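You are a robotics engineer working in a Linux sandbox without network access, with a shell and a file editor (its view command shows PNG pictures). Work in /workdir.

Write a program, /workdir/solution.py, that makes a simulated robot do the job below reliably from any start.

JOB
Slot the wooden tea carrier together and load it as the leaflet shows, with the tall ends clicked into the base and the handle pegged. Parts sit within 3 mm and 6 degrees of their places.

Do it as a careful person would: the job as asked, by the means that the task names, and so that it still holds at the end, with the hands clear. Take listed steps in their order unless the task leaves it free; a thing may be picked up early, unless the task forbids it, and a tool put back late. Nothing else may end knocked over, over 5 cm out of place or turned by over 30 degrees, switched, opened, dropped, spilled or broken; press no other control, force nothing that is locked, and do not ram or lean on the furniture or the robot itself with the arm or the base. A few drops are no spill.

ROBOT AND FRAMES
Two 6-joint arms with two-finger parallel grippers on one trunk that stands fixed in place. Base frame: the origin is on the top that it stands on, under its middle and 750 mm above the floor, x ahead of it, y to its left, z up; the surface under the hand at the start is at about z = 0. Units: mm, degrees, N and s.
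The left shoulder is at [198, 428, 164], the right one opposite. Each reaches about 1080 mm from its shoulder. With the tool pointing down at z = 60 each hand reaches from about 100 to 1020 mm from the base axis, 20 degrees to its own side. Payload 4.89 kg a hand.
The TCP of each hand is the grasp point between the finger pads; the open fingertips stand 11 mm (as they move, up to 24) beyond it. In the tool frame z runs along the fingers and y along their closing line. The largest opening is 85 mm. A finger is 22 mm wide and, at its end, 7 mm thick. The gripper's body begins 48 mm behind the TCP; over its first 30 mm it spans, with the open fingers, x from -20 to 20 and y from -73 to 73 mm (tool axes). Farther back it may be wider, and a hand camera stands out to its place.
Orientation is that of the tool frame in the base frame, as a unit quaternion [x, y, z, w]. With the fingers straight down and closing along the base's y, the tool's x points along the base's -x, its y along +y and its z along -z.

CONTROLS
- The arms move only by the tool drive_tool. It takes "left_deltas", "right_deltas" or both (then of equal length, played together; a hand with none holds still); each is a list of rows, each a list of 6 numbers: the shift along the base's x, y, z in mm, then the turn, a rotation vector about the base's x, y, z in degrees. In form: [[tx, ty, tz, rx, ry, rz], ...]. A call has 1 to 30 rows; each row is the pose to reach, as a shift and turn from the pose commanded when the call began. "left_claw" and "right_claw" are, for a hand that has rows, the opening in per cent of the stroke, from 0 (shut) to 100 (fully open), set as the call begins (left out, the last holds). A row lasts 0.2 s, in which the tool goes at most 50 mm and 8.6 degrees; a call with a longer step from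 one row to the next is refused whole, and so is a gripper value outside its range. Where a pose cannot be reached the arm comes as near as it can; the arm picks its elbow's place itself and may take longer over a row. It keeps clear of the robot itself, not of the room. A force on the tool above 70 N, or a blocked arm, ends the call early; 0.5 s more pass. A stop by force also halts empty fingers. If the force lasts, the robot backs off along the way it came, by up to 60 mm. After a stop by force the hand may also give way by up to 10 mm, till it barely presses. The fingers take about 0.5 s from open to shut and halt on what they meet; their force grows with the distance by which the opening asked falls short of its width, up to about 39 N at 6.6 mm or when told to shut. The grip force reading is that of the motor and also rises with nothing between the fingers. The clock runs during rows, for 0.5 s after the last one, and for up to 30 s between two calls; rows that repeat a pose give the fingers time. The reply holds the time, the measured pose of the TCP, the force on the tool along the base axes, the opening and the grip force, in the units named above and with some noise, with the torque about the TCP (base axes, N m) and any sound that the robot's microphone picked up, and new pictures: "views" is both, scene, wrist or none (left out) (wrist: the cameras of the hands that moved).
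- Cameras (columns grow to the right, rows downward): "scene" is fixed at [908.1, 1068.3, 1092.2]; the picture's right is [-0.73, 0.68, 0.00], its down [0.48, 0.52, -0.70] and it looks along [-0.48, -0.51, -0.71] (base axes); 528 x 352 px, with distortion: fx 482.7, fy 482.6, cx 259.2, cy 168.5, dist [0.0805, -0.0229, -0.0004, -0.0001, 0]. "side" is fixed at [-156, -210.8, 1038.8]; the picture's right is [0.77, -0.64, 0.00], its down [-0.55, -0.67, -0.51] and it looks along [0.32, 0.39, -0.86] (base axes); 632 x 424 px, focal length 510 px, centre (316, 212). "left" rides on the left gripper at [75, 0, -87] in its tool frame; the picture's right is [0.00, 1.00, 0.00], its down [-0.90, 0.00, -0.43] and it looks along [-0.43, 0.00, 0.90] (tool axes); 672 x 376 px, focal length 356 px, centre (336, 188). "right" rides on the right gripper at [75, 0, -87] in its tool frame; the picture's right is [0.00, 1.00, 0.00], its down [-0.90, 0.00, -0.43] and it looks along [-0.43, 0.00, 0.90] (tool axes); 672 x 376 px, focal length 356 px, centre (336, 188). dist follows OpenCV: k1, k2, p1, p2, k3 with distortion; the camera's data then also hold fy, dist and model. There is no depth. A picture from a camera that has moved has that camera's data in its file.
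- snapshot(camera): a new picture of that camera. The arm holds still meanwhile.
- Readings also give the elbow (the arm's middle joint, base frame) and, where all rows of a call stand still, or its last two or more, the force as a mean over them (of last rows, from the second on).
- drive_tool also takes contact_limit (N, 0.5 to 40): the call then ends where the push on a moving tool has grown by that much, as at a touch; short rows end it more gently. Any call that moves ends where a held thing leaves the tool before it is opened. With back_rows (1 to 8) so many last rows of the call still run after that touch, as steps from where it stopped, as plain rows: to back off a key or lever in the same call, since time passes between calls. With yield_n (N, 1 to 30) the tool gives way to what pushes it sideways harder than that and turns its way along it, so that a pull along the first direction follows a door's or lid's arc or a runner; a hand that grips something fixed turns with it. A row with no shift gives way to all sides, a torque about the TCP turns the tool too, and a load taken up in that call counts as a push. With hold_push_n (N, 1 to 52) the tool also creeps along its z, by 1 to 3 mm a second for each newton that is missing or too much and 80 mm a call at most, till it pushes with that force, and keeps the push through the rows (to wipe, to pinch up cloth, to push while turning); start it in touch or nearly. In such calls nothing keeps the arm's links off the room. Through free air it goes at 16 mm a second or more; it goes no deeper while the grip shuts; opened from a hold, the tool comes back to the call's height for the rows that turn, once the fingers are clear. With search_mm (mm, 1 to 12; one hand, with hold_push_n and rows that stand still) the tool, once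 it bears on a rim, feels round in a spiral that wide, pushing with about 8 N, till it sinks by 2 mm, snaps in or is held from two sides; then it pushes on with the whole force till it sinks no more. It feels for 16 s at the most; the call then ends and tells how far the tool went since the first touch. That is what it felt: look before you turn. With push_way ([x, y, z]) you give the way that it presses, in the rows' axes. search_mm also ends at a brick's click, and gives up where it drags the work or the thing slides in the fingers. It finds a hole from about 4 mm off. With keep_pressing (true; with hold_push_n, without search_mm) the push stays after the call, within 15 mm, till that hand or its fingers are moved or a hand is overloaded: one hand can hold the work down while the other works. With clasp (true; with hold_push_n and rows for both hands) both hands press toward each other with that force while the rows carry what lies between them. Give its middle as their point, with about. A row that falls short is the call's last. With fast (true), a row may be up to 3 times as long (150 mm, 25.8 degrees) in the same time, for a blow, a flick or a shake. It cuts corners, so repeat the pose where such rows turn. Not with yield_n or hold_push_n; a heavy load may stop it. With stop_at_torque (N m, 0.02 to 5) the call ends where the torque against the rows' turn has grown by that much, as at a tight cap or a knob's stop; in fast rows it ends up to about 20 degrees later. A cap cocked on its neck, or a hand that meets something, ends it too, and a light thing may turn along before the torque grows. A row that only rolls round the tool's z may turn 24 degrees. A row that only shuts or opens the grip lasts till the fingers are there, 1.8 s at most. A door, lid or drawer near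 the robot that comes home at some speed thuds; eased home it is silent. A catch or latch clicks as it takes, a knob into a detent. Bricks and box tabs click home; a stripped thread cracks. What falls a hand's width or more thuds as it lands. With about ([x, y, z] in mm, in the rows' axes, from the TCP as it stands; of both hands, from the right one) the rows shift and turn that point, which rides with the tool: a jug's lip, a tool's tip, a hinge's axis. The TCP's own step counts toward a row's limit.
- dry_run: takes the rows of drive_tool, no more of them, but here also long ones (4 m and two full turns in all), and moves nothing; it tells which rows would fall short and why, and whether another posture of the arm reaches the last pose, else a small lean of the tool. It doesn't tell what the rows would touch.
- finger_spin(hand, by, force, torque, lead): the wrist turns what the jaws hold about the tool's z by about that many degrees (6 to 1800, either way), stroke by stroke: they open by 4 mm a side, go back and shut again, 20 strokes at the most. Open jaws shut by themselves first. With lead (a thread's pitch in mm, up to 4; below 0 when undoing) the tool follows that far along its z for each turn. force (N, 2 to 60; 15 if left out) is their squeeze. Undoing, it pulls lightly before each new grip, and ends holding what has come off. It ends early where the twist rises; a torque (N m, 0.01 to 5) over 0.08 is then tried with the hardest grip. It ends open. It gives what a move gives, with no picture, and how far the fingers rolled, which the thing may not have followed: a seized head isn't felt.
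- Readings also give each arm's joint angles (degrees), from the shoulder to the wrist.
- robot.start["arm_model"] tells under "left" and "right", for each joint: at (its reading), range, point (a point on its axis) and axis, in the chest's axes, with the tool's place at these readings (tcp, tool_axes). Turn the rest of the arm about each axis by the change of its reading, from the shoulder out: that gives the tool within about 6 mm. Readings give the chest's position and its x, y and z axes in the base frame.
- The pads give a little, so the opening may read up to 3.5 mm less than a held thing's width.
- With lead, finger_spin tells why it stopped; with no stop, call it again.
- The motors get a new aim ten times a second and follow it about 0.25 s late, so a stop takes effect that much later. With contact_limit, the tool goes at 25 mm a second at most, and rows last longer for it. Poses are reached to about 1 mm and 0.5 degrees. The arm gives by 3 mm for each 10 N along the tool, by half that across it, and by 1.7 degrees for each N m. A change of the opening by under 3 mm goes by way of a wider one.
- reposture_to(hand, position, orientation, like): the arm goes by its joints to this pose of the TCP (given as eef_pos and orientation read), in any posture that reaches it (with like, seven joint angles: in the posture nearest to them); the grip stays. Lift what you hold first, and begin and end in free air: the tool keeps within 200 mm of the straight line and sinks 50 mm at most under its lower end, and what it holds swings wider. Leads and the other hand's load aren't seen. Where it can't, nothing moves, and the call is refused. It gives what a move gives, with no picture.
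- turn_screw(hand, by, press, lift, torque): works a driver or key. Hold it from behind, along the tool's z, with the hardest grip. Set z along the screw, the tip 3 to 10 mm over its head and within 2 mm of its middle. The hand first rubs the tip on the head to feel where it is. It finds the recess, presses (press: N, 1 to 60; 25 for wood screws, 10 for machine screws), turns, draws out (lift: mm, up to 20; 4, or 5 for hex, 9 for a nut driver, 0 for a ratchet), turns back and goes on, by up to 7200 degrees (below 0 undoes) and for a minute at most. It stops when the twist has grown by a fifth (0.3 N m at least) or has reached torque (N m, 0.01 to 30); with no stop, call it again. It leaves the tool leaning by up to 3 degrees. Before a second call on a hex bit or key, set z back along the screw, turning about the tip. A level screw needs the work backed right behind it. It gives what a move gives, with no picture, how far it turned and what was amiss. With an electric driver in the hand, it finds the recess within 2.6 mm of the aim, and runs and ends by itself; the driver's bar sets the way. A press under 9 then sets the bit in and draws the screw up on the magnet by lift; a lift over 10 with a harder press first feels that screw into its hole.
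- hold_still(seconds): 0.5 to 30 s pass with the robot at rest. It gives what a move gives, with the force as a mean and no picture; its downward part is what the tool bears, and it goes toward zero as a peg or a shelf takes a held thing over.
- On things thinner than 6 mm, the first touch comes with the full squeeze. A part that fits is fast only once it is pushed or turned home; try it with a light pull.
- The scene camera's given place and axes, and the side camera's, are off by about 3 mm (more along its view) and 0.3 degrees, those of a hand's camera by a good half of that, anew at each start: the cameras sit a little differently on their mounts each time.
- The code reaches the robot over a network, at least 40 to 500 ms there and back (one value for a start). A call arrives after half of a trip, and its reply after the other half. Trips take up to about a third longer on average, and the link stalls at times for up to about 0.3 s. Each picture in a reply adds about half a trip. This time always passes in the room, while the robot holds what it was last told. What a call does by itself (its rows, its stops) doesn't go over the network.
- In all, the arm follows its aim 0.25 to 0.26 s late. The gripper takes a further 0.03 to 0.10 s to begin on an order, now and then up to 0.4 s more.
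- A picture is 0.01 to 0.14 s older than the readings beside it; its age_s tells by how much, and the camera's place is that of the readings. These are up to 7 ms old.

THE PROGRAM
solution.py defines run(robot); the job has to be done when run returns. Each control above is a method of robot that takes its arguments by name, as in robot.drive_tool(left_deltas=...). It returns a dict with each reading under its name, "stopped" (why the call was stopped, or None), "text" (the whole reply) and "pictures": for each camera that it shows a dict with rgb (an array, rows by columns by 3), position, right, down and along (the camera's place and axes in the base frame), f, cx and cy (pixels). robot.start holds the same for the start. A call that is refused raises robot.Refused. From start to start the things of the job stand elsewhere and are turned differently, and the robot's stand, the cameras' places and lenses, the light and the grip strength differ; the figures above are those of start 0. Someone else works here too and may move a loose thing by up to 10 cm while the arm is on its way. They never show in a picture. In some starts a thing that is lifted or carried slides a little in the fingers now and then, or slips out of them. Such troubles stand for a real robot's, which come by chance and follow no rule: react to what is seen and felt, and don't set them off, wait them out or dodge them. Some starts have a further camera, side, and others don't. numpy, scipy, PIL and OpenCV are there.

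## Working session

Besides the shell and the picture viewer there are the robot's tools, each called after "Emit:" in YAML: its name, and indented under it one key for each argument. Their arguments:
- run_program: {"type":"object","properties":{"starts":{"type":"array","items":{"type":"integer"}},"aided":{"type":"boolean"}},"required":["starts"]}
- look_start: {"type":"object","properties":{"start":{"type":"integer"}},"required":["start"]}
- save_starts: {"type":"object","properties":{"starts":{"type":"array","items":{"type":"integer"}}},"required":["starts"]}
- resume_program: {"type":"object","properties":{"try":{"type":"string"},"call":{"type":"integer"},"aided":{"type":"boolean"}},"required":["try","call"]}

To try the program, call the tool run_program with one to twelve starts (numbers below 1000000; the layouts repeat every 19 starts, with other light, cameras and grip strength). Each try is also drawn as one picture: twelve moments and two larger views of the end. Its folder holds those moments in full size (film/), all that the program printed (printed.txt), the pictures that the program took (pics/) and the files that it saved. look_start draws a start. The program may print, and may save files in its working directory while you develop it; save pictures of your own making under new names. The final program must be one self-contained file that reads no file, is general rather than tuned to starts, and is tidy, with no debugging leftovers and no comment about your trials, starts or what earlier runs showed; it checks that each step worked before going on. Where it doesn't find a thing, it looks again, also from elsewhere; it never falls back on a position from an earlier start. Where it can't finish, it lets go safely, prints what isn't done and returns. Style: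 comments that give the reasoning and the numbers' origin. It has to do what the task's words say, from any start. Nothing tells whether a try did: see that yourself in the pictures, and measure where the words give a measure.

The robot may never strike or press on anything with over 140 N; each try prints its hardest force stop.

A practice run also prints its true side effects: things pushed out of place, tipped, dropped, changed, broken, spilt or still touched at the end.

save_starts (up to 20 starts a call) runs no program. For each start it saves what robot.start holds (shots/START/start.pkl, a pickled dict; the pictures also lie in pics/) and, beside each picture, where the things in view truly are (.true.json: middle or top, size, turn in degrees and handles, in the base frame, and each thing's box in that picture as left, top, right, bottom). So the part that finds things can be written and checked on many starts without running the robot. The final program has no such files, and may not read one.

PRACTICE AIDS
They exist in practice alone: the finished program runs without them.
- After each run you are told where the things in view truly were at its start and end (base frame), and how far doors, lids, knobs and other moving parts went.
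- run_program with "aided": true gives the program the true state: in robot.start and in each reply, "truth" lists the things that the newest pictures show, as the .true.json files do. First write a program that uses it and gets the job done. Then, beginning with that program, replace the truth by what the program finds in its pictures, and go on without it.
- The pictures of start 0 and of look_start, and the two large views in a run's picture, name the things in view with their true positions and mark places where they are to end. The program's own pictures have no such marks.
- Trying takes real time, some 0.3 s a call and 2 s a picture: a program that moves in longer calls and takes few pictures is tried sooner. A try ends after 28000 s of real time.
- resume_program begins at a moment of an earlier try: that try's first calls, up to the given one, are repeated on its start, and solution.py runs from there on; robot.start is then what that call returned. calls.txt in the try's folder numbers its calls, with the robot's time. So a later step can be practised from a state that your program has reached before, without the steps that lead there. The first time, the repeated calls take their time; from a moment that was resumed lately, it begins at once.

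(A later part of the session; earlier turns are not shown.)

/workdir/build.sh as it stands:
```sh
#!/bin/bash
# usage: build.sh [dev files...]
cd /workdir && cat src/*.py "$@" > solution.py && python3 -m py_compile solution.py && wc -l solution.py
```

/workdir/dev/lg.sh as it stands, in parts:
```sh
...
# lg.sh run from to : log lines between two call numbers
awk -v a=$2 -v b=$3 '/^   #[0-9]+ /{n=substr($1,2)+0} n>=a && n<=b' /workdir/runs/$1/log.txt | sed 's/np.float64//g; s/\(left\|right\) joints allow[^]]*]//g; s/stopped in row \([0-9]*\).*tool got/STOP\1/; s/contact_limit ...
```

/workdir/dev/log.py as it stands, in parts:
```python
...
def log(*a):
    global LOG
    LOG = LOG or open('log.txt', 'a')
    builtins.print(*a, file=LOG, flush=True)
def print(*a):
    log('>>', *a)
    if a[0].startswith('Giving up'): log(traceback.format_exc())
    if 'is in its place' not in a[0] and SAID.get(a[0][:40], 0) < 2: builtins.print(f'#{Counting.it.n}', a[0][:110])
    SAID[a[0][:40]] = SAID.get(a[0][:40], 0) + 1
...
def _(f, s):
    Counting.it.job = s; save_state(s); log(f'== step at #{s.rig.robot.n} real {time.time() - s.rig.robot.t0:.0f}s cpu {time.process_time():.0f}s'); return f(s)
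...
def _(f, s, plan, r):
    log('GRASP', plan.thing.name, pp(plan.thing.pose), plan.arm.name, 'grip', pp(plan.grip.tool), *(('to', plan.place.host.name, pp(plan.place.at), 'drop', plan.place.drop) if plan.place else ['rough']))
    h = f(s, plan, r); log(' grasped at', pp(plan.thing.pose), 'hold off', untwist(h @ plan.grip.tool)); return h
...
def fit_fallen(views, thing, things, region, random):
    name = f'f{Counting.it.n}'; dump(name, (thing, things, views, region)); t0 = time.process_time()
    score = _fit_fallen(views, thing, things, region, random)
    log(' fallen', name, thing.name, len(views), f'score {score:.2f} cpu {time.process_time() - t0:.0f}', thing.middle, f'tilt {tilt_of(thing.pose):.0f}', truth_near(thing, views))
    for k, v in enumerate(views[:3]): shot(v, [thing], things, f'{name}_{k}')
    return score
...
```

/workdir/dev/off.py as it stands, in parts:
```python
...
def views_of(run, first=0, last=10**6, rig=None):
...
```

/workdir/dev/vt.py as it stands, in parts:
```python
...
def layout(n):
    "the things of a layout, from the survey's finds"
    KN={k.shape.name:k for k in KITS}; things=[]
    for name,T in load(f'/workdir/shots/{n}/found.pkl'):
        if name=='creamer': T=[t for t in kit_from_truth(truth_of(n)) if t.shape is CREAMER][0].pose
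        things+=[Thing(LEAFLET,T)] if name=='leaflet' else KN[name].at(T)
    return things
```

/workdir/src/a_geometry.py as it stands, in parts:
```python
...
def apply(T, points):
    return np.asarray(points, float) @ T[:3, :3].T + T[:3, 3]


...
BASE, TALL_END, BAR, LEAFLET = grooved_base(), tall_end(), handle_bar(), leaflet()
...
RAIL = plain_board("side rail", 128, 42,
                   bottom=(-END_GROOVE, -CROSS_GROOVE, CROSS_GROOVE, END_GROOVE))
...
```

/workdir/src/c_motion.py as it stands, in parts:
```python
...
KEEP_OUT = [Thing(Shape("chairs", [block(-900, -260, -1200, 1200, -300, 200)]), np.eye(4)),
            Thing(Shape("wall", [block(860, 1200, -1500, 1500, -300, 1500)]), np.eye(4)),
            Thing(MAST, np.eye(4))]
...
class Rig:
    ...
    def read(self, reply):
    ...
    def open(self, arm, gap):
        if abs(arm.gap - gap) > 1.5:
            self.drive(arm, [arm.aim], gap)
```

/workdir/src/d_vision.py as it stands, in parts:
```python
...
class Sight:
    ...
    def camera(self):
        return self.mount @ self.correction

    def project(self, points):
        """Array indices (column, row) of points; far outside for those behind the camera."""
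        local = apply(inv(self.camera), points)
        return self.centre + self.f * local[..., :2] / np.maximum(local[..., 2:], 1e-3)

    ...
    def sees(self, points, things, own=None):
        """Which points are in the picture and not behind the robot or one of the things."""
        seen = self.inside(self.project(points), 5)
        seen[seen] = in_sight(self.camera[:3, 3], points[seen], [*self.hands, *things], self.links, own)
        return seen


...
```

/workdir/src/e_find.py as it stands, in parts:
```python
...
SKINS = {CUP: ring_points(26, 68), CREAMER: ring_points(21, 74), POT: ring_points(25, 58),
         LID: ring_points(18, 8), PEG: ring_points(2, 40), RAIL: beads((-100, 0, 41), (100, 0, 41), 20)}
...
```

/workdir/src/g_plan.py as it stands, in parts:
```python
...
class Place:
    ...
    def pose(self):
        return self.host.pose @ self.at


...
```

```bash
cd /workdir
for s in 57 58 59 60 61 62 63 64; do echo "--- $s"; grep -E "^ fallen|^DROP|^HANDOVER|Trouble|ABANDON|== end" runs/032_start$s/log.txt | sed 's/  */ /g' | cut -c1-175; done
```

```text
--- 57
DROP handle bar [456.3 107.4 292.9]
>> Trouble: the handle bar slipped out of the left hand.
 fallen f130 handle bar 3 score 0.83 cpu 2 [485. 115.6 9. ] tilt 1 TRUE [485.0, 116.0, 7.0] tilt 180 yaw -69.0 mine-true [-0. -0.4 2. ]
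 fallen f139 handle bar 3 score 0.85 cpu 1 [485. 115.8 7.1] tilt 1 TRUE [485.0, 116.0, 7.0] tilt 180 yaw -69.0 mine-true [-0. -0.2 0.1]
DROP peg [238.3 636.8 186.9]
>> Trouble: the peg slipped out of the left hand.
 fallen f269 peg 3 score 0.73 cpu 3 [239.2 636.5 50.2] tilt 2 TRUE [239.0, 637.0, 49.0] tilt 0 yaw -106.0 mine-true [ 0.2 -0.5 1.2]
 fallen f278 peg 3 score 0.78 cpu 1 [239.1 636.3 48.1] tilt 1 TRUE [239.0, 637.0, 49.0] tilt 0 yaw -106.0 mine-true [ 0.1 -0.7 -0.9]
DROP peg [295.2 60.3 189.8]
>> Trouble: the peg slipped out of the right hand.
 fallen f335 peg 3 score 0.58 cpu 2 [431.4 62.4 9.9] tilt 93 TRUE [431.0, 64.0, 8.0] tilt 90 yaw 89.0 mine-true [ 0.4 -1.6 1.9]
 fallen f345 peg 3 score 0.54 cpu 1 [430.7 62.4 7. ] tilt 90 TRUE [431.0, 64.0, 8.0] tilt 90 yaw 89.0 mine-true [-0.3 -1.6 -1. ]
>> Trouble: the peg's top is felt -9 mm off its height.
>> Trouble: no hand can bring the peg to its place.
>> Trouble: no hand can bring the peg to its place.
>> Trouble: no hand can bring the peg to its place.
>> Trouble: no hand can bring the peg to its place.
>> ABANDON no hand can bring the peg to its place
== end at #411 real 1016s cpu 260s
--- 58
DROP handle bar [301.3 198.4 134. ]
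>> Trouble: the handle bar slipped out of the right hand.
 fallen f121 handle bar 3 score 0.67 cpu 3 [297.2 213.5 53.7] tilt 144 TRUE [299.0, 213.0, 52.0] tilt 40 yaw -78.0 mine-true [-1.8 0.5 1.7]
 fallen f130 handle bar 3 score 0.71 cpu 2 [300. 213.7 53.3] tilt 143 TRUE [299.0, 213.0, 52.0] tilt 40 yaw -78.0 mine-true [1. 0.7 1.3]
DROP peg [412.2 -94.4 231.7]
>> Trouble: the peg slipped out of the right hand.
DROP peg [ 304. -216.7 190.5]
>> Trouble: the peg slipped out of the right hand.
 fallen f252 peg 3 score 0.30 cpu 3 [ 296.6 -227. 25.9] tilt 142 TRUE [306.0, -216.0, 130.0] tilt 0 yaw 76.0 mine-true [ -9.4 -11. -104.1]
 fallen f261 peg 3 score 0.20 cpu 1 [ 311.4 -250.5 84.6] tilt 52 TRUE [306.0, -216.0, 130.0] tilt 0 yaw 76.0 mine-true [ 5.4 -34.5 -45.4]
 fallen f261 peg 6 score 0.12 cpu 5 [ 276.8 -212.4 18. ] tilt 79 TRUE [306.0, -216.0, 130.0] tilt 0 yaw 76.0 mine-true [ -29.2 3.6 -112. ]
 fallen f269 peg 10 score 0.32 cpu 54 [ 259.2 -589.2 21.3] tilt 10 TRUE [306.0, -216.0, 130.0] tilt 0 yaw 76.0 mine-true [ -46.8 -373.2 -108.7]
 fallen f277 peg 3 score 0.11 cpu 2 [ 282.2 -620.2 23.1] tilt 158 TRUE [306.0, -216.0, 130.0] tilt 0 yaw 76.0 mine-true [ -23.8 -404.2 -106.9]
 fallen f279 peg 14 score 0.17 cpu 68 [-89.6 646.7 -2.5] tilt 101 TRUE [412.0, -93.0, 25.0] tilt 0 yaw 105.0 mine-true [-501.6 739.7 -27.5]
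>> Trouble: the peg is nowhere to be seen.
 fallen f285 peg 3 score 0.41 cpu 2 [ 312.3 -221.4 1.9] tilt 102 TRUE [306.0, -216.0, 130.0] tilt 0 yaw 76.0 mine-true [ 6.3 -5.4 -128.1]
 fallen f294 peg 3 score 0.35 cpu 2 [ 307. -220.1 4.7] tilt 104 TRUE [306.0, -216.0, 130.0] tilt 0 yaw 76.0 mine-true [ 1. -4.1 -125.3]
 fallen f294 peg 6 score 0.38 cpu 5 [ 307.7 -220.3 3.7] tilt 100 TRUE [306.0, -216.0, 130.0] tilt 0 yaw 76.0 mine-true [ 1.7 -4.3 -126.3]
 fallen f294 peg 6 score 0.38 cpu 3 [ 308. -220.2 3.5] tilt 99 TRUE [306.0, -216.0, 130.0] tilt 0 yaw 76.0 mine-true [ 2. -4.2 -126.5]
 fallen f302 peg 10 score 0.23 cpu 48 [548.3 666. 59.2] tilt 17 TRUE [412.0, -93.0, 25.0] tilt 0 yaw 105.0 mine-true [136.3 759. 34.2]
 fallen f310 peg 14 score 0.00 cpu 70 [355.4 870.2 95.7] tilt 164 TRUE [412.0, -93.0, 25.0] tilt 0 yaw 105.0 mine-true [-56.6 963.2 70.7]
>> Trouble: the peg is nowhere to be seen.
 fallen f316 peg 3 score 0.36 cpu 3 [ 327.2 -171.8 68.2] tilt 24 TRUE [306.0, -216.0, 130.0] tilt 0 yaw 76.0 mine-true [ 21.2 44.2 -61.8]
 fallen f325 peg 3 score 0.40 cpu 2 [ 318. -161.8 46.2] tilt 19 TRUE [306.0, -216.0, 130.0] tilt 0 yaw 76.0 mine-true [ 12. 54.2 -83.8]
>> Trouble: the peg is not where it was.
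 fallen f341 peg 3 score 0.38 cpu 2 [ 309.9 -221.9 3.1] tilt 104 TRUE [306.0, -216.0, 130.0] tilt 0 yaw 76.0 mine-true [ 3.9 -5.9 -126.9]
 fallen f341 peg 3 score 0.42 cpu 2 [ 308.3 -222. 3.2] tilt 103 TRUE [306.0, -216.0, 130.0] tilt 0 yaw 76.0 mine-true [ 2.3 -6. -126.8]
>> Trouble: the peg does not go into its place.
 raise Trouble(f"the {thing.name} does not go into its place")
<run_path>.Trouble: the peg does not go into its place
>> ABANDON the peg does not go into its place
>> Trouble: no hand can bring the peg to its place.
>> Trouble: no hand can bring the peg to its place.
>> Trouble: no hand can bring the peg to its place.
>> Trouble: no hand can bring the peg to its place.
>> Trouble: no hand can bring the peg to its place.
>> Trouble: no hand can bring the peg to its place.
>> Trouble: no hand can bring the peg to its place.
>> ABANDON no hand can bring the peg to its place
== end at #492 real 1319s cpu 405s
--- 59
DROP tall end [416.3 150.8 241.5]
>> Trouble: the tall end slipped out of the right hand.
 fallen f55 tall end 3 score 0.32 cpu 3 [371.3 288.1 63.1] tilt 134 None
 fallen f64 tall end 3 score 0.22 cpu 2 [394.6 305.1 47.4] tilt 138 None
 fallen f64 tall end 6 score 0.52 cpu 5 [415.3 150.4 84.5] tilt 0 None
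 fallen f72 tall end 3 score 0.59 cpu 1 [415.5 150.4 85.4] tilt 0 None
DROP tall end [281.1 206.1 224.3]
>> Trouble: the tall end slipped out of the left hand.
 fallen f125 tall end 3 score 0.77 cpu 3 [209. 187.3 22.1] tilt 90 None
 fallen f134 tall end 3 score 0.73 cpu 1 [210. 186.5 22.1] tilt 90 None
HANDOVER tall end [245.4 -59.2 314.8 6.1 10.1 -44.4] taker grip [ -0. 0. 118. 180. 0. 180.]
DROP cross board [334.3 201.5 185.7]
>> Trouble: the cross board slipped out of the left hand.
 fallen f222 cross board 3 score 0.64 cpu 3 [332. 211. 44.] tilt 179 TRUE [333.0, 210.0, 44.0] tilt 2 yaw -166.0 mine-true [-1. 1. -0.]
 fallen f231 cross board 3 score 0.59 cpu 2 [332.8 210.4 43.8] tilt 2 TRUE [333.0, 210.0, 44.0] tilt 2 yaw -166.0 mine-true [-0.2 0.4 -0.2]
DROP cross board [351.8 294. 187.4]
>> Trouble: the cross board slipped out of the left hand.
 fallen f288 cross board 3 score 0.86 cpu 3 [336.2 261.8 16.9] tilt 101 TRUE [338.0, 261.0, 17.0] tilt 101 yaw 91.0 mine-true [-1.8 0.8 -0.1]
 fallen f297 cross board 3 score 0.87 cpu 1 [337.9 261.1 17. ] tilt 101 TRUE [338.0, 261.0, 17.0] tilt 101 yaw 91.0 mine-true [-0.1 0.1 0. ]
HANDOVER cross board [256. -29.1 361.2 -74.4 10.6 44.4] taker grip [-37. 0. 45. 180. 0. 180.]
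== end at #359 real 628s cpu 73s
--- 60
DROP handle bar [ 377.7 -149.7 286.1]
>> Trouble: the handle bar slipped out of the left hand.
 fallen f114 handle bar 3 score 0.86 cpu 3 [ 361. -128.6 42.5] tilt 98 TRUE [361.0, -128.0, 43.0] tilt 99 yaw -108.0 mine-true [-0. -0.6 -0.5]
 fallen f123 handle bar 3 score 0.77 cpu 2 [ 360.6 -129.1 42.2] tilt 99 TRUE [361.0, -128.0, 43.0] tilt 99 yaw -108.0 mine-true [-0.4 -1.1 -0.8]
>> Trouble: no hand can bring the handle bar to its place.
>> Trouble: no hand can bring the handle bar to its place.
>> Trouble: no hand can bring the handle bar to its place.
>> Trouble: no hand can bring the handle bar to its place.
>> Trouble: no hand can bring the handle bar to its place.
>> ABANDON no hand can bring the handle bar to its place
== end at #123 real 434s cpu 143s
--- 61
>> Trouble: no hand can bring the cross board to its place.
>> Trouble: no hand can bring the cross board to its place.
>> Trouble: no hand can bring the cross board to its place.
>> Trouble: no hand can bring the cross board to its place.
>> Trouble: no hand can bring the cross board to its place.
>> Trouble: no hand can bring the cross board to its place.
>> ABANDON no hand can bring the cross board to its place
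>> Trouble: no hand can bring the cross board to its place.
>> Trouble: no hand can bring the cross board to its place.
>> Trouble: no hand can bring the cross board to its place.
>> Trouble: no hand can bring the cross board to its place.
>> Trouble: no hand can bring the cross board to its place.
>> Trouble: no hand can bring the cross board to its place.
>> ABANDON no hand can bring the cross board to its place
>> Trouble: the centre board slipped out of the left hand.
 fallen f52 centre board 3 score 0.70 cpu 2 [ 380.4 -205.9 25.7] tilt 3 TRUE [380.0, -204.0, 26.0] tilt 0 yaw -90.0 mine-true [ 0.4 -1.9 -0.3]
 fallen f60 centre board 3 score 0.62 cpu 2 [ 383.7 -201.3 17. ] tilt 4 TRUE [380.0, -204.0, 26.0] tilt 0 yaw -90.0 mine-true [ 3.7 2.7 -9. ]
DROP centre board [ 380.3 -202.3 43.4]
>> Trouble: the centre board slipped out of the left hand.
 fallen f84 centre board 3 score 0.74 cpu 4 [ 377.7 -200.8 42.2] tilt 3 TRUE [331.0, 104.0, 22.0] tilt 90 yaw -76.0 mine-true [ 46.7 -304.8 20.2]
 fallen f92 centre board 3 score 0.60 cpu 2 [ 385.3 -213.6 37.1] tilt 16 TRUE [331.0, 104.0, 22.0] tilt 90 yaw -76.0 mine-true [ 54.3 -317.6 15.1]
>> Trouble: the fingers shut to 0 mm on the centre board, not to 8.
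 fallen f110 centre board 3 score 0.58 cpu 2 [ 377.7 -182.9 18.3] tilt 5 TRUE [331.0, 104.0, 22.0] tilt 90 yaw -76.0 mine-true [ 46.7 -286.9 -3.7]
 fallen f119 centre board 3 score 0.56 cpu 2 [ 385.3 -211.5 35.3] tilt 17 TRUE [331.0, 104.0, 22.0] tilt 90 yaw -76.0 mine-true [ 54.3 -315.5 13.3]
>> Trouble: no hand can bring the centre board to its place.
>> Trouble: no hand can bring the centre board to its place.
>> Trouble: no hand can bring the centre board to its place.
>> ABANDON no hand can bring the centre board to its place
DROP side rail [ 466.9 -123.3 193.3]
>> Trouble: the side rail slipped out of the right hand.
 fallen f142 side rail 3 score 0.74 cpu 3 [ 466.3 -125.1 38.7] tilt 1 TRUE [467.0, -123.0, 37.0] tilt 0 yaw -86.0 mine-true [-0.7 -2.1 1.7]
 fallen f151 side rail 3 score 0.49 cpu 2 [ 464.1 -136.6 43.9] tilt 17 TRUE [467.0, -123.0, 37.0] tilt 0 yaw -86.0 mine-true [ -2.9 -13.6 6.9]
>> Trouble: no hand can bring the side rail to its place.
>> Trouble: no hand can bring the side rail to its place.
>> Trouble: no hand can bring the side rail to its place.
>> Trouble: no hand can bring the side rail to its place.
>> Trouble: no hand can bring the side rail to its place.
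>> Trouble: no hand can bring the side rail to its place.
>> ABANDON no hand can bring the side rail to its place
== end at #179 real 486s cpu 114s
--- 62
>> Trouble: no hand can bring the cross board to its place.
>> Trouble: no hand can bring the cross board to its place.
>> Trouble: no hand can bring the cross board to its place.
>> Trouble: no hand can bring the cross board to its place.
>> Trouble: no hand can bring the cross board to its place.
>> Trouble: no hand can bring the cross board to its place.
>> ABANDON no hand can bring the cross board to its place
>> Trouble: no hand can bring the cross board to its place.
>> Trouble: no hand can bring the cross board to its place.
>> Trouble: no hand can bring the cross board to its place.
>> Trouble: no hand can bring the cross board to its place.
>> Trouble: no hand can bring the cross board to its place.
>> Trouble: no hand can bring the cross board to its place.
>> ABANDON no hand can bring the cross board to its place
DROP centre board [353.8 -41.2 191. ]
>> Trouble: the centre board slipped out of the right hand.
 fallen f51 centre board 3 score 0.48 cpu 3 [354.6 -40.1 57.2] tilt 22 TRUE [354.0, -41.0, 39.0] tilt 0 yaw -97.0 mine-true [ 0.6 0.9 18.2]
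 fallen f59 centre board 3 score 0.51 cpu 2 [358.5 -38.9 29.2] tilt 3 TRUE [354.0, -41.0, 39.0] tilt 0 yaw -97.0 mine-true [ 4.5 2.1 -9.8]
DROP side rail [ 388.9 -311.3 100.8]
>> Trouble: the side rail slipped out of the left hand.
 fallen f112 side rail 3 score 0.57 cpu 2 [ 349.5 -239.9 18.5] tilt 93 TRUE [357.0, -315.0, 20.0] tilt 90 yaw -84.0 mine-true [-7.5 75.1 -1.5]
 fallen f121 side rail 3 score 0.48 cpu 2 [ 348.9 -239.6 19.5] tilt 91 TRUE [357.0, -315.0, 20.0] tilt 90 yaw -84.0 mine-true [-8.1 75.4 -0.5]
>> Trouble: the fingers shut to 0 mm on the side rail, not to 42.
 fallen f141 side rail 3 score 0.72 cpu 3 [ 357. -315.7 19.6] tilt 90 TRUE [357.0, -315.0, 20.0] tilt 90 yaw -84.0 mine-true [ 0. -0.7 -0.4]
 fallen f150 side rail 3 score 0.74 cpu 1 [ 357.4 -315. 20.3] tilt 91 TRUE [357.0, -315.0, 20.0] tilt 90 yaw -84.0 mine-true [0.4 0. 0.3]
DROP side rail [415.6 -15.1 158.6]
>> Trouble: the side rail slipped out of the left hand.
 fallen f176 side rail 3 score 0.88 cpu 3 [473.7 -27.9 6.9] tilt 94 TRUE [473.0, -28.0, 7.0] tilt 98 yaw -91.0 mine-true [ 0.7 0.1 -0.1]
 fallen f185 side rail 3 score 0.81 cpu 1 [474.3 -28.1 7.2] tilt 99 TRUE [473.0, -28.0, 7.0] tilt 98 yaw -91.0 mine-true [ 1.3 -0.1 0.2]
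>> Trouble: the fingers met something on their way to the side rail.
 fallen f201 side rail 3 score 0.84 cpu 2 [474.2 -28.3 6.2] tilt 99 TRUE [473.0, -28.0, 6.0] tilt 97 yaw -91.0 mine-true [ 1.2 -0.3 0.2]
 fallen f210 side rail 3 score 0.80 cpu 1 [474.1 -27.9 6.9] tilt 97 TRUE [473.0, -28.0, 6.0] tilt 97 yaw -91.0 mine-true [1.1 0.1 0.9]
>> Trouble: the fingers met something on their way to the side rail.
 fallen f226 side rail 3 score 0.87 cpu 3 [473.9 -28. 3.2] tilt 92 TRUE [474.0, -28.0, 4.0] tilt 90 yaw -91.0 mine-true [-0.1 -0. -0.8]
 fallen f235 side rail 3 score 0.81 cpu 1 [474.3 -27.9 4.1] tilt 90 TRUE [474.0, -28.0, 4.0] tilt 90 yaw -91.0 mine-true [0.3 0.1 0.1]
>> Trouble: no hand can bring the side rail to its place.
>> ABANDON no hand can bring the side rail to its place
>> Trouble: no hand can bring the side rail to its place.
>> Trouble: no hand can bring the side rail to its place.
>> Trouble: no hand can bring the side rail to its place.
>> Trouble: no hand can bring the side rail to its place.
>> Trouble: no hand can bring the side rail to its place.
>> Trouble: no hand can bring the side rail to its place.
>> Trouble: no hand can bring the side rail to its place.
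>> ABANDON no hand can bring the side rail to its place
== end at #235 real 513s cpu 102s
--- 63
DROP handle bar [327.9 419.1 182.6]
>> Trouble: the handle bar slipped out of the left hand.
 fallen f115 handle bar 3 score 0.85 cpu 3 [311.6 411.9 32.5] tilt 88 TRUE [313.0, 412.0, 33.0] tilt 90 yaw -9.0 mine-true [-1.4 -0.1 -0.5]
 fallen f125 handle bar 3 score 0.85 cpu 2 [312.2 411.9 33.1] tilt 89 TRUE [313.0, 412.0, 33.0] tilt 90 yaw -9.0 mine-true [-0.8 -0.1 0.1]
HANDOVER handle bar [298.4 69.6 356.8 -89.9 -9.7 42.9] taker grip [-137. 0. 21.9 180. 0. 180. ]
DROP peg [167.5 49.5 191.1]
>> Trouble: the peg slipped out of the left hand.
DROP peg [ 366.7 -141.7 190.7]
>> Trouble: the peg slipped out of the left hand.
 fallen f343 peg 3 score 0.44 cpu 2 [ 411.8 -169. 11.1] tilt 93 TRUE [412.0, -170.0, 8.0] tilt 90 yaw 78.0 mine-true [-0.2 1. 3.1]
 fallen f352 peg 3 score 0.35 cpu 1 [ 411.9 -170.4 6.2] tilt 82 TRUE [412.0, -170.0, 8.0] tilt 90 yaw 78.0 mine-true [-0.1 -0.4 -1.8]
 fallen f352 peg 6 score 0.43 cpu 4 [ 412.3 -170.1 8. ] tilt 93 TRUE [412.0, -170.0, 8.0] tilt 90 yaw 78.0 mine-true [ 0.3 -0.1 -0. ]
 fallen f361 peg 3 score 0.39 cpu 1 [ 411.6 -170. 6.4] tilt 74 TRUE [412.0, -170.0, 8.0] tilt 90 yaw 78.0 mine-true [-0.4 -0. -1.6]
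>> Trouble: no hand can bring the peg to its place.
>> Trouble: no hand can bring the peg to its place.
>> Trouble: no hand can bring the peg to its place.
>> Trouble: no hand can bring the peg to its place.
>> Trouble: no hand can bring the peg to its place.
>> ABANDON no hand can bring the peg to its place
== end at #361 real 1125s cpu 367s
--- 64
>> Trouble: no hand can bring the cross board to its place.
>> Trouble: no hand can bring the cross board to its place.
>> Trouble: no hand can bring the cross board to its place.
>> Trouble: no hand can bring the cross board to its place.
>> Trouble: no hand can bring the cross board to its place.
>> Trouble: no hand can bring the cross board to its place.
>> ABANDON no hand can bring the cross board to its place
>> Trouble: no hand can bring the cross board to its place.
>> Trouble: no hand can bring the cross board to its place.
>> Trouble: no hand can bring the cross board to its place.
>> Trouble: no hand can bring the cross board to its place.
>> Trouble: no hand can bring the cross board to its place.
>> Trouble: no hand can bring the cross board to its place.
>> ABANDON no hand can bring the cross board to its place
DROP centre board [294.1 186.1 186.3]
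>> Trouble: the centre board slipped out of the right hand.
 fallen f56 centre board 3 score 0.56 cpu 3 [295. 184.4 38.5] tilt 0 TRUE [294.0, 187.0, 39.0] tilt 0 yaw -92.0 mine-true [ 1. -2.6 -0.5]
 fallen f64 centre board 3 score 0.64 cpu 2 [293.6 186.6 38.6] tilt 0 TRUE [294.0, 187.0, 39.0] tilt 0 yaw -92.0 mine-true [-0.4 -0.4 -0.4]
DROP side rail [220.1 187.7 109.6]
>> Trouble: the side rail slipped out of the left hand.
 fallen f122 side rail 3 score 0.23 cpu 3 [182.5 173.3 132.7] tilt 52 TRUE [219.0, 187.0, 39.0] tilt 0 yaw -91.0 mine-true [-36.5 -13.7 93.7]
 fallen f126 side rail 5 score 0.41 cpu 4 [220.6 185.9 41. ] tilt 1 TRUE [219.0, 187.0, 39.0] tilt 0 yaw -91.0 mine-true [ 1.6 -1.1 2. ]
 fallen f135 side rail 3 score 0.37 cpu 2 [232.7 189.7 67.6] tilt 17 TRUE [219.0, 187.0, 39.0] tilt 0 yaw -91.0 mine-true [13.7 2.7 28.6]
 fallen f139 side rail 10 score 0.39 cpu 51 [ 438.9 -529.6 150.9] tilt 88 TRUE [471.0, -115.0, 26.0] tilt 0 yaw -90.0 mine-true [ -32.1 -414.6 124.9]
 fallen f149 side rail 3 score -0.00 cpu 2 [ 469.4 -546.9 -22.6] tilt 165 TRUE [471.0, -115.0, 26.0] tilt 0 yaw -90.0 mine-true [ -1.6 -431.9 -48.6]
 fallen f152 side rail 14 score 0.00 cpu 65 [ -95.1 -636.2 161.8] tilt 162 TRUE [471.0, -115.0, 26.0] tilt 0 yaw -90.0 mine-true [-566.1 -521.2 135.8]
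>> Trouble: the side rail is nowhere to be seen.
 fallen f158 side rail 3 score 0.52 cpu 3 [221.4 184.1 37.4] tilt 0 TRUE [219.0, 187.0, 39.0] tilt 0 yaw -91.0 mine-true [ 2.4 -2.9 -1.6]
 fallen f167 side rail 3 score 0.37 cpu 2 [215.9 189.1 32.5] tilt 23 TRUE [219.0, 187.0, 39.0] tilt 0 yaw -91.0 mine-true [-3.1 2.1 -6.5]
 fallen f167 side rail 6 score 0.40 cpu 5 [221.2 188.3 40. ] tilt 4 TRUE [219.0, 187.0, 39.0] tilt 0 yaw -91.0 mine-true [2.2 1.3 1. ]
 fallen f176 side rail 3 score 0.36 cpu 2 [216. 189.1 32.2] tilt 23 TRUE [219.0, 187.0, 39.0] tilt 0 yaw -91.0 mine-true [-3. 2.1 -6.8]
 fallen f178 side rail 10 score 0.00 cpu 47 [521. 834.6 57.4] tilt 87 TRUE [219.0, 187.0, 39.0] tilt 0 yaw -91.0 mine-true [302. 647.6 18.4]
 fallen f186 side rail 14 score 0.00 cpu 61 [ 630.8 -629.3 -0.3] tilt 14 TRUE [471.0, -115.0, 26.0] tilt 0 yaw -90.0 mine-true [ 159.8 -514.3 -26.3]
>> Trouble: the side rail is nowhere to be seen.
 fallen f192 side rail 3 score 0.39 cpu 3 [219.2 190.8 49.4] tilt 4 TRUE [219.0, 187.0, 39.0] tilt 0 yaw -91.0 mine-true [ 0.2 3.8 10.4]
 fallen f201 side rail 3 score 0.48 cpu 2 [231. 180.8 71.5] tilt 17 TRUE [219.0, 187.0, 39.0] tilt 0 yaw -91.0 mine-true [12. -6.2 32.5]
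>> Trouble: the side rail is not where it was.
 fallen f214 side rail 3 score 0.50 cpu 2 [220.5 184. 36.3] tilt 3 TRUE [219.0, 187.0, 39.0] tilt 0 yaw -91.0 mine-true [ 1.5 -3. -2.7]
 fallen f224 side rail 3 score 0.37 cpu 2 [221.5 196.8 31.1] tilt 8 TRUE [219.0, 187.0, 39.0] tilt 0 yaw -91.0 mine-true [ 2.5 9.8 -7.9]
 fallen f224 side rail 6 score 0.47 cpu 5 [219.8 187.3 38.7] tilt 1 TRUE [219.0, 187.0, 39.0] tilt 0 yaw -91.0 mine-true [ 0.8 0.3 -0.3]
 fallen f234 side rail 3 score 0.41 cpu 2 [219.2 188.4 32. ] tilt 15 TRUE [219.0, 187.0, 39.0] tilt 0 yaw -91.0 mine-true [ 0.2 1.4 -7. ]
>> Trouble: the fingers met something on their way to the side rail.
 fallen f251 side rail 3 score 0.43 cpu 3 [219.2 195.2 50.1] tilt 2 TRUE [219.0, 187.0, 39.0] tilt 0 yaw -91.0 mine-true [ 0.2 8.2 11.1]
 fallen f260 side rail 3 score 0.32 cpu 2 [220.8 187.9 34.2] tilt 13 TRUE [219.0, 187.0, 39.0] tilt 0 yaw -91.0 mine-true [ 1.8 0.9 -4.8]
 fallen f260 side rail 6 score 0.30 cpu 5 [220.8 187.4 31.5] tilt 12 TRUE [219.0, 187.0, 39.0] tilt 0 yaw -91.0 mine-true [ 1.8 0.4 -7.5]
 fallen f269 side rail 3 score 0.41 cpu 2 [232.5 183.5 71. ] tilt 22 TRUE [219.0, 187.0, 39.0] tilt 0 yaw -91.0 mine-true [13.5 -3.5 32. ]
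>> Trouble: the fingers shut to 0 mm on the side rail, not to 8.
 raise Trouble(f"the fingers shut to {arm.gap:.0f} mm on the {thing.name}, not to {grip.width:.0f}")
<run_path>.Trouble: the fingers shut to 0 mm on the side rail, not to 8
>> ABANDON the fingers shut to 0 mm on the side rail, not to 8
DROP side rail [369.5 185.9 112.4]
>> Trouble: the side rail slipped out of the right hand.
 fallen f305 side rail 3 score 0.31 cpu 2 [368.1 30.2 126. ] tilt 84 TRUE [368.0, 184.0, 39.0] tilt 0 yaw -90.0 mine-true [ 0.1 -153.8 87. ]
 fallen f314 side rail 3 score 0.00 cpu 2 [404.5 -18.2 117. ] tilt 126 TRUE [368.0, 184.0, 39.0] tilt 0 yaw -90.0 mine-true [ 36.5 -202.2 78. ]
 fallen f314 side rail 6 score 0.25 cpu 5 [373.8 171.1 18.5] tilt 8 TRUE [368.0, 184.0, 39.0] tilt 0 yaw -90.0 mine-true [ 5.8 -12.9 -20.5]
 fallen f323 side rail 3 score 0.54 cpu 2 [372.6 183.6 38.5] tilt 10 TRUE [368.0, 184.0, 39.0] tilt 0 yaw -90.0 mine-true [ 4.6 -0.4 -0.5]
== end at #355 real 1127s cpu 359s
```

```bash
cd /workdir; cat dev/sheet.py; sed -n '/^GRASP/,/fallen f84/p' runs/032_start61/log.txt | sed 's/  */ /g' | grep -v snap | cut -c1-150 | tail -32; python3 dev/sheet.py 0.45 3 runs/032_start61/f84_{0,1,2}.jpg runs/032_start61/f92_{0,1,2}.jpg runs/032_start61/f151_{0,1,2}.jpg runs/032_start64/f135_{0,1,2}.jpg
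```

```text
import sys,cv2,numpy as np
# usage: sheet.py scale cols files...
s,c=float(sys.argv[1]),int(sys.argv[2]); ims=[cv2.imread(f) for f in sys.argv[3:]]
ims=[cv2.resize(i,None,fx=s,fy=s,interpolation=cv2.INTER_AREA) for i in ims]
for i,f in zip(ims,sys.argv[3:]): cv2.putText(i,f.split('/')[-1],(4,16),0,.5,(0,255,255))
H,W=max(i.shape[0] for i in ims),max(i.shape[1] for i in ims)
ims=[np.pad(i,((0,H-i.shape[0]+2),(0,W-i.shape[1]+2),(0,0))) for i in ims]
while len(ims)%c: ims.append(0*ims[0])
cv2.imwrite('/workdir/v/sv.png',np.vstack([np.hstack(ims[k:k+c]) for k in range(0,len(ims),c)]))
>> Trouble: no hand can bring the side rail to its place.
== step at #179 real 469s cpu 105s
>> Trouble: no hand can bring the side rail to its place.
== step at #179 real 474s cpu 107s
>> Trouble: no hand can bring the side rail to its place.
== step at #179 real 478s cpu 109s
>> Trouble: no hand can bring the side rail to its place.
== step at #179 real 482s cpu 112s
>> Trouble: no hand can bring the side rail to its place.
Traceback (most recent call last):
 File "solution.py", line 3067, in _
 try: f(s)
 ~^^^
 File "solution.py", line 2858, in work
 self.step()
 ~~~~~~~~~^^
 File "solution.py", line 2950, in <lambda>
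 f = getattr(cls, name); setattr(cls, name, lambda *a, **k: g(f, *a, **k))
 ~^^^^^^^^^^^^
 File "solution.py", line 2954, in _
 Counting.it.job = s; save_state(s); log(f'== step at #{s.rig.robot.n} real {time.time() - s.rig.robot.t0:.0f}s cpu {time.process_time():.0f}s'); retu
 ~^^^
 File "solution.py", line 2651, in step
 self.take_next()
 ~~~~~~~~~~~~~~^^
 File "solution.py", line 2672, in take_next
 raise NoWay(f"no hand can bring the {shape.name} to its place")
<run_path>.NoWay: no hand can bring the side rail to its place

>> ABANDON no hand can bring the side rail to its place
>> The carrier is assembled and loaded.
== end at #179 real 486s cpu 114s
```

View /workdir/v/sv.png

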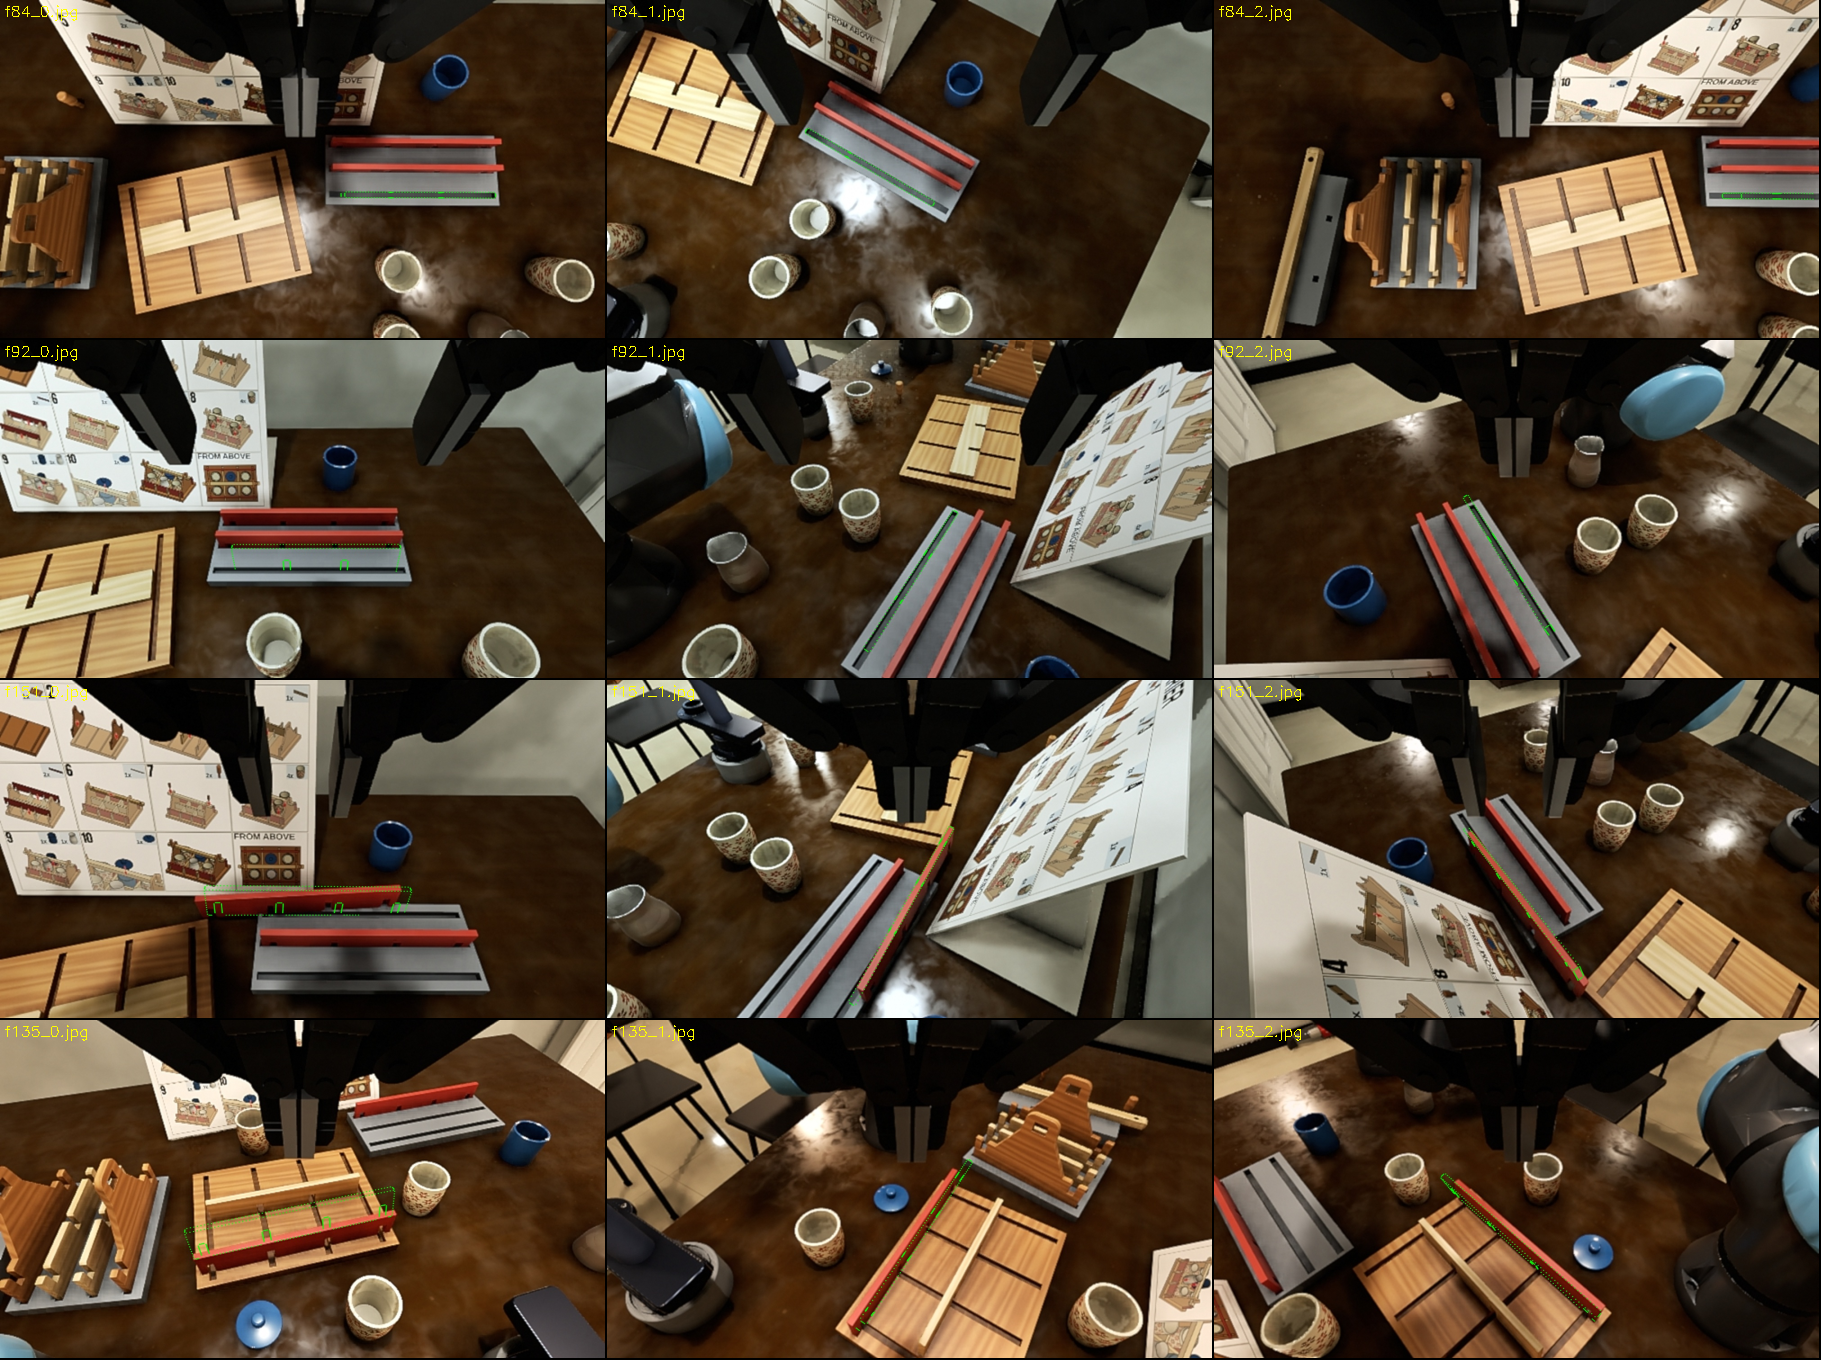

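```bash
cd /workdir; grep -E "^   #(4[0-4]|7[0-8]) " runs/032_start61/log.txt | sed 's/  */ /g' | grep -v snap | cut -c1-190; grep -n "STILL" runs/032_start*/log.txt; grep -h "heard" runs/032_start*/log.txt | grep -v snap | sed 's/.*heard/heard/' | sort | uniq -c | sort -rn | head
```

```text
 #40 t136 l 2 [ 379.4 -205.7 81.7] F [-0.8 0.3 0.1] gap 23.7 left joints allow a turn about the tool's z of: [130.0, -210.0]
 #41 t137 l 2 [ 380.7 -204.8 82. ] F [-0.7 -0.5 0.1] gap 23.7 left joints allow a turn about the tool's z of: [130.0, -210.0]
 #42 t140 l 9 {'contact_limit': 5} [ 380.7 -205.3 48.2] F [-0.6 -1.4 -0.2] gap 23.7 left joints allow a turn about the tool's z of: [130.0, -210.0]
 #43 t142 l 1 {'left_claw': 0.0} [ 380.9 -205.2 48.4] F [0.4 0. 1. ] gap 8.1 left joints allow a turn about the tool's z of: [130.0, -210.0]
 #44 t144 l 5 [ 380. -205. 82.2] F [ 0.3 -0.6 0.6] gap 0.0 left joints allow a turn about the tool's z of: [130.0, -210.0]
 #70 t209 l 9 {'contact_limit': 5} [ 380.8 -208.6 44.4] F [-0.1 -0.8 0.2] gap 23.8 left joints allow a turn about the tool's z of: [140.0, -200.0]
 #71 t211 l 1 {'left_claw': 0.0} [ 380.9 -208.7 44.6] F [0.2 0. 0. ] gap 8.0 left joints allow a turn about the tool's z of: [140.0, -200.0]
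 #72 t212 l 3 [ 380.4 -208.7 67. ] F [-0.4 0.2 -0.5] gap 8.0 left joints allow a turn about the tool's z of: [140.0, -200.0]
 #73 t214 l 3 {'left_claw': 38.82352941176471} [ 380.6 -208.7 67. ] F [-0.3 -0.1 -0.1] gap 33.4 left joints allow a turn about the tool's z of: [140.0, -200.0]
 #74 t216 l 4 {'left_claw': 0.0} [ 380.7 -208.7 67.1] F [ 0.1 0.1 -0.1] gap 7.9 left joints allow a turn about the tool's z of: [140.0, -200.0]
 #75 t217 l 1 [ 380.7 -208.7 67.1] F [ 0.3 -1. -0.4] gap 7.9 left joints allow a turn about the tool's z of: [140.0, -200.0]
 #76 t220 l 6 [ 380.6 -207.7 210. ] F [ 0.1 0.3 -0.2] gap 7.9 left joints allow a turn about the tool's z of: [140.0, -200.0]
 #77 t221 r 1 [ 269.2 -340.8 640.7] F [0.6 0.3 0.3] gap 85.3 right joints allow a turn about the tool's z of: [170.0, -170.0]
 #78 t224 l 10 [328.5 95.9 211. ] F [ 0.4 -1. -0.6] gap 0.0 left joints allow a turn about the tool's z of: [140.0, -200.0] heard: thud stopped in row 10 (left hand): the held thing left the
runs/032_start61/log.txt:174:STILL HELD
     15 heard: thud
      1 heard: thud stopped in row 10 (left hand): the held thing left the tool; the commanded pose is now the measured one
```

```bash
cd /workdir; cat > dev/c1.py <<'E'
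"tints of each kind of thing, relative to the base in the same picture"
exec(open('/workdir/dev/off.py').read())
def face_points(shape):
    if shape in SKINS and shape is not RAIL: return np.array(SKINS[shape])
    lo,hi=shape.low,shape.high
    top=[(x,y,hi[2]) for x in np.linspace(lo[0],hi[0],11)[1:-1] for y in (np.linspace(lo[1],hi[1],9)[1:-1] if hi[1]>20 else [0])]
    if shape is TALL_END: return np.array([(x,y,z) for x in (-20,0,20) for y in (-4,4) for z in (65,80,95)])
    return np.array(top)
rows=collections.defaultdict(list); bases=[]
for run in sorted(glob.glob('/workdir/runs/02[78]_*')+glob.glob('/workdir/runs/032_*')):
    run=run.split('/')[-1]; n=int(run.split('start')[1])
    things=layout(n%19)
    try: rig,views=views_of(run,1,24)
    except Exception as e: continue
    per=collections.defaultdict(list)
    for v in views.values():
        for t in things:
            if t.shape is LEAFLET: continue
            p=apply(t.pose,face_points(t.shape)); s=v.sees(p,[o for o in things if o is not t]+KEEP_OUT)
            if t.shape is TALL_END: s&=(v.camera[:3,3]-p)@t.pose[:3,1]*face_points(t.shape)[:,1]>400
            c,r=np.round(v.project(p[s])).astype(int).T; L=np.log(v.rgb[r,c]+14.)
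            per[v.arm.name,t.shape]+=list(L[:,:1]-L[:,[2,1]])
    for (a,sh),ts in per.items():
        if len(ts)>8 and len(per[a,BASE])>20:
            b=np.median(per[a,BASE],0); rows[sh.name].append(np.r_[np.median(ts,0),np.median(ts,0)-b])
    per=None
for k,v in rows.items(): _=np.percentile(v,[2,50,98],axis=0); print(f'{k:14s}',len(v),'abs',_[:,0],_[:,1],'rel',_[:,2],_[:,3])
E
sed -i 's/for (a,sh),ts in per.items()/for (a,sh),ts in list(per.items())/' dev/c1.py; time python3 dev/c1.py
```

```text
base           51 abs [0.49 0.68 0.81] [0.17 0.26 0.33] rel [0. 0. 0.] [0. 0. 0.]
tall end       42 abs [1.01 1.15 1.31] [0.42 0.48 0.57] rel [0.34 0.47 0.72] [0.15 0.22 0.35]
rail rack      45 abs [-0.07  0.02  0.16] [-0.04  0.01  0.1 ] rel [-0.79 -0.69 -0.45] [-0.33 -0.25 -0.14]
centre board   43 abs [0.16 0.34 0.54] [0.02 0.09 0.17] rel [-0.53 -0.33 -0.06] [-0.23 -0.18 -0.09]
side rail      46 abs [0.42 0.98 1.61] [0.39 0.82 1.34] rel [-0.3   0.31  0.97] [0.09 0.57 1.1 ]
cup            48 abs [0.08 0.15 0.28] [-0.01  0.03  0.09] rel [-0.63 -0.51 -0.37] [-0.28 -0.24 -0.15]
sugar pot      41 abs [-0.88 -0.62 -0.36] [-0.46 -0.28 -0.06] rel [-1.58 -1.3  -1.07] [-0.71 -0.55 -0.36]
creamer        37 abs [0.01 0.18 0.3 ] [-0.01  0.06  0.11] rel [-0.64 -0.54 -0.34] [-0.28 -0.23 -0.12]
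peg            48 abs [0.38 0.8  1.16] [0.16 0.34 0.49] rel [-0.28  0.15  0.54] [-0.11  0.09  0.26]
end rack       25 abs [-0.09  0.01  0.19] [-0.07  0.    0.08] rel [-0.78 -0.62 -0.38] [-0.34 -0.25 -0.12]
cross board    37 abs [0.19 0.32 0.55] [0.04 0.1  0.16] rel [-0.45 -0.32 -0.19] [-0.21 -0.16 -0.09]
handle bar     32 abs [0.26 0.58 1.03] [0.08 0.17 0.49] rel [-0.39 -0.1   0.36] [-0.2  -0.07  0.21]
bar rack       35 abs [-0.11 -0.02  0.13] [-0.08 -0.02  0.06] rel [-0.79 -0.71 -0.4 ] [-0.35 -0.28 -0.15]
lid            41 abs [-1.15 -0.95 -0.58] [-0.68 -0.54 -0.29] rel [-1.89 -1.63 -1.09] [-0.99 -0.81 -0.49]
real	0m13.703s
user	0m10.429s
sys	0m0.543s
```

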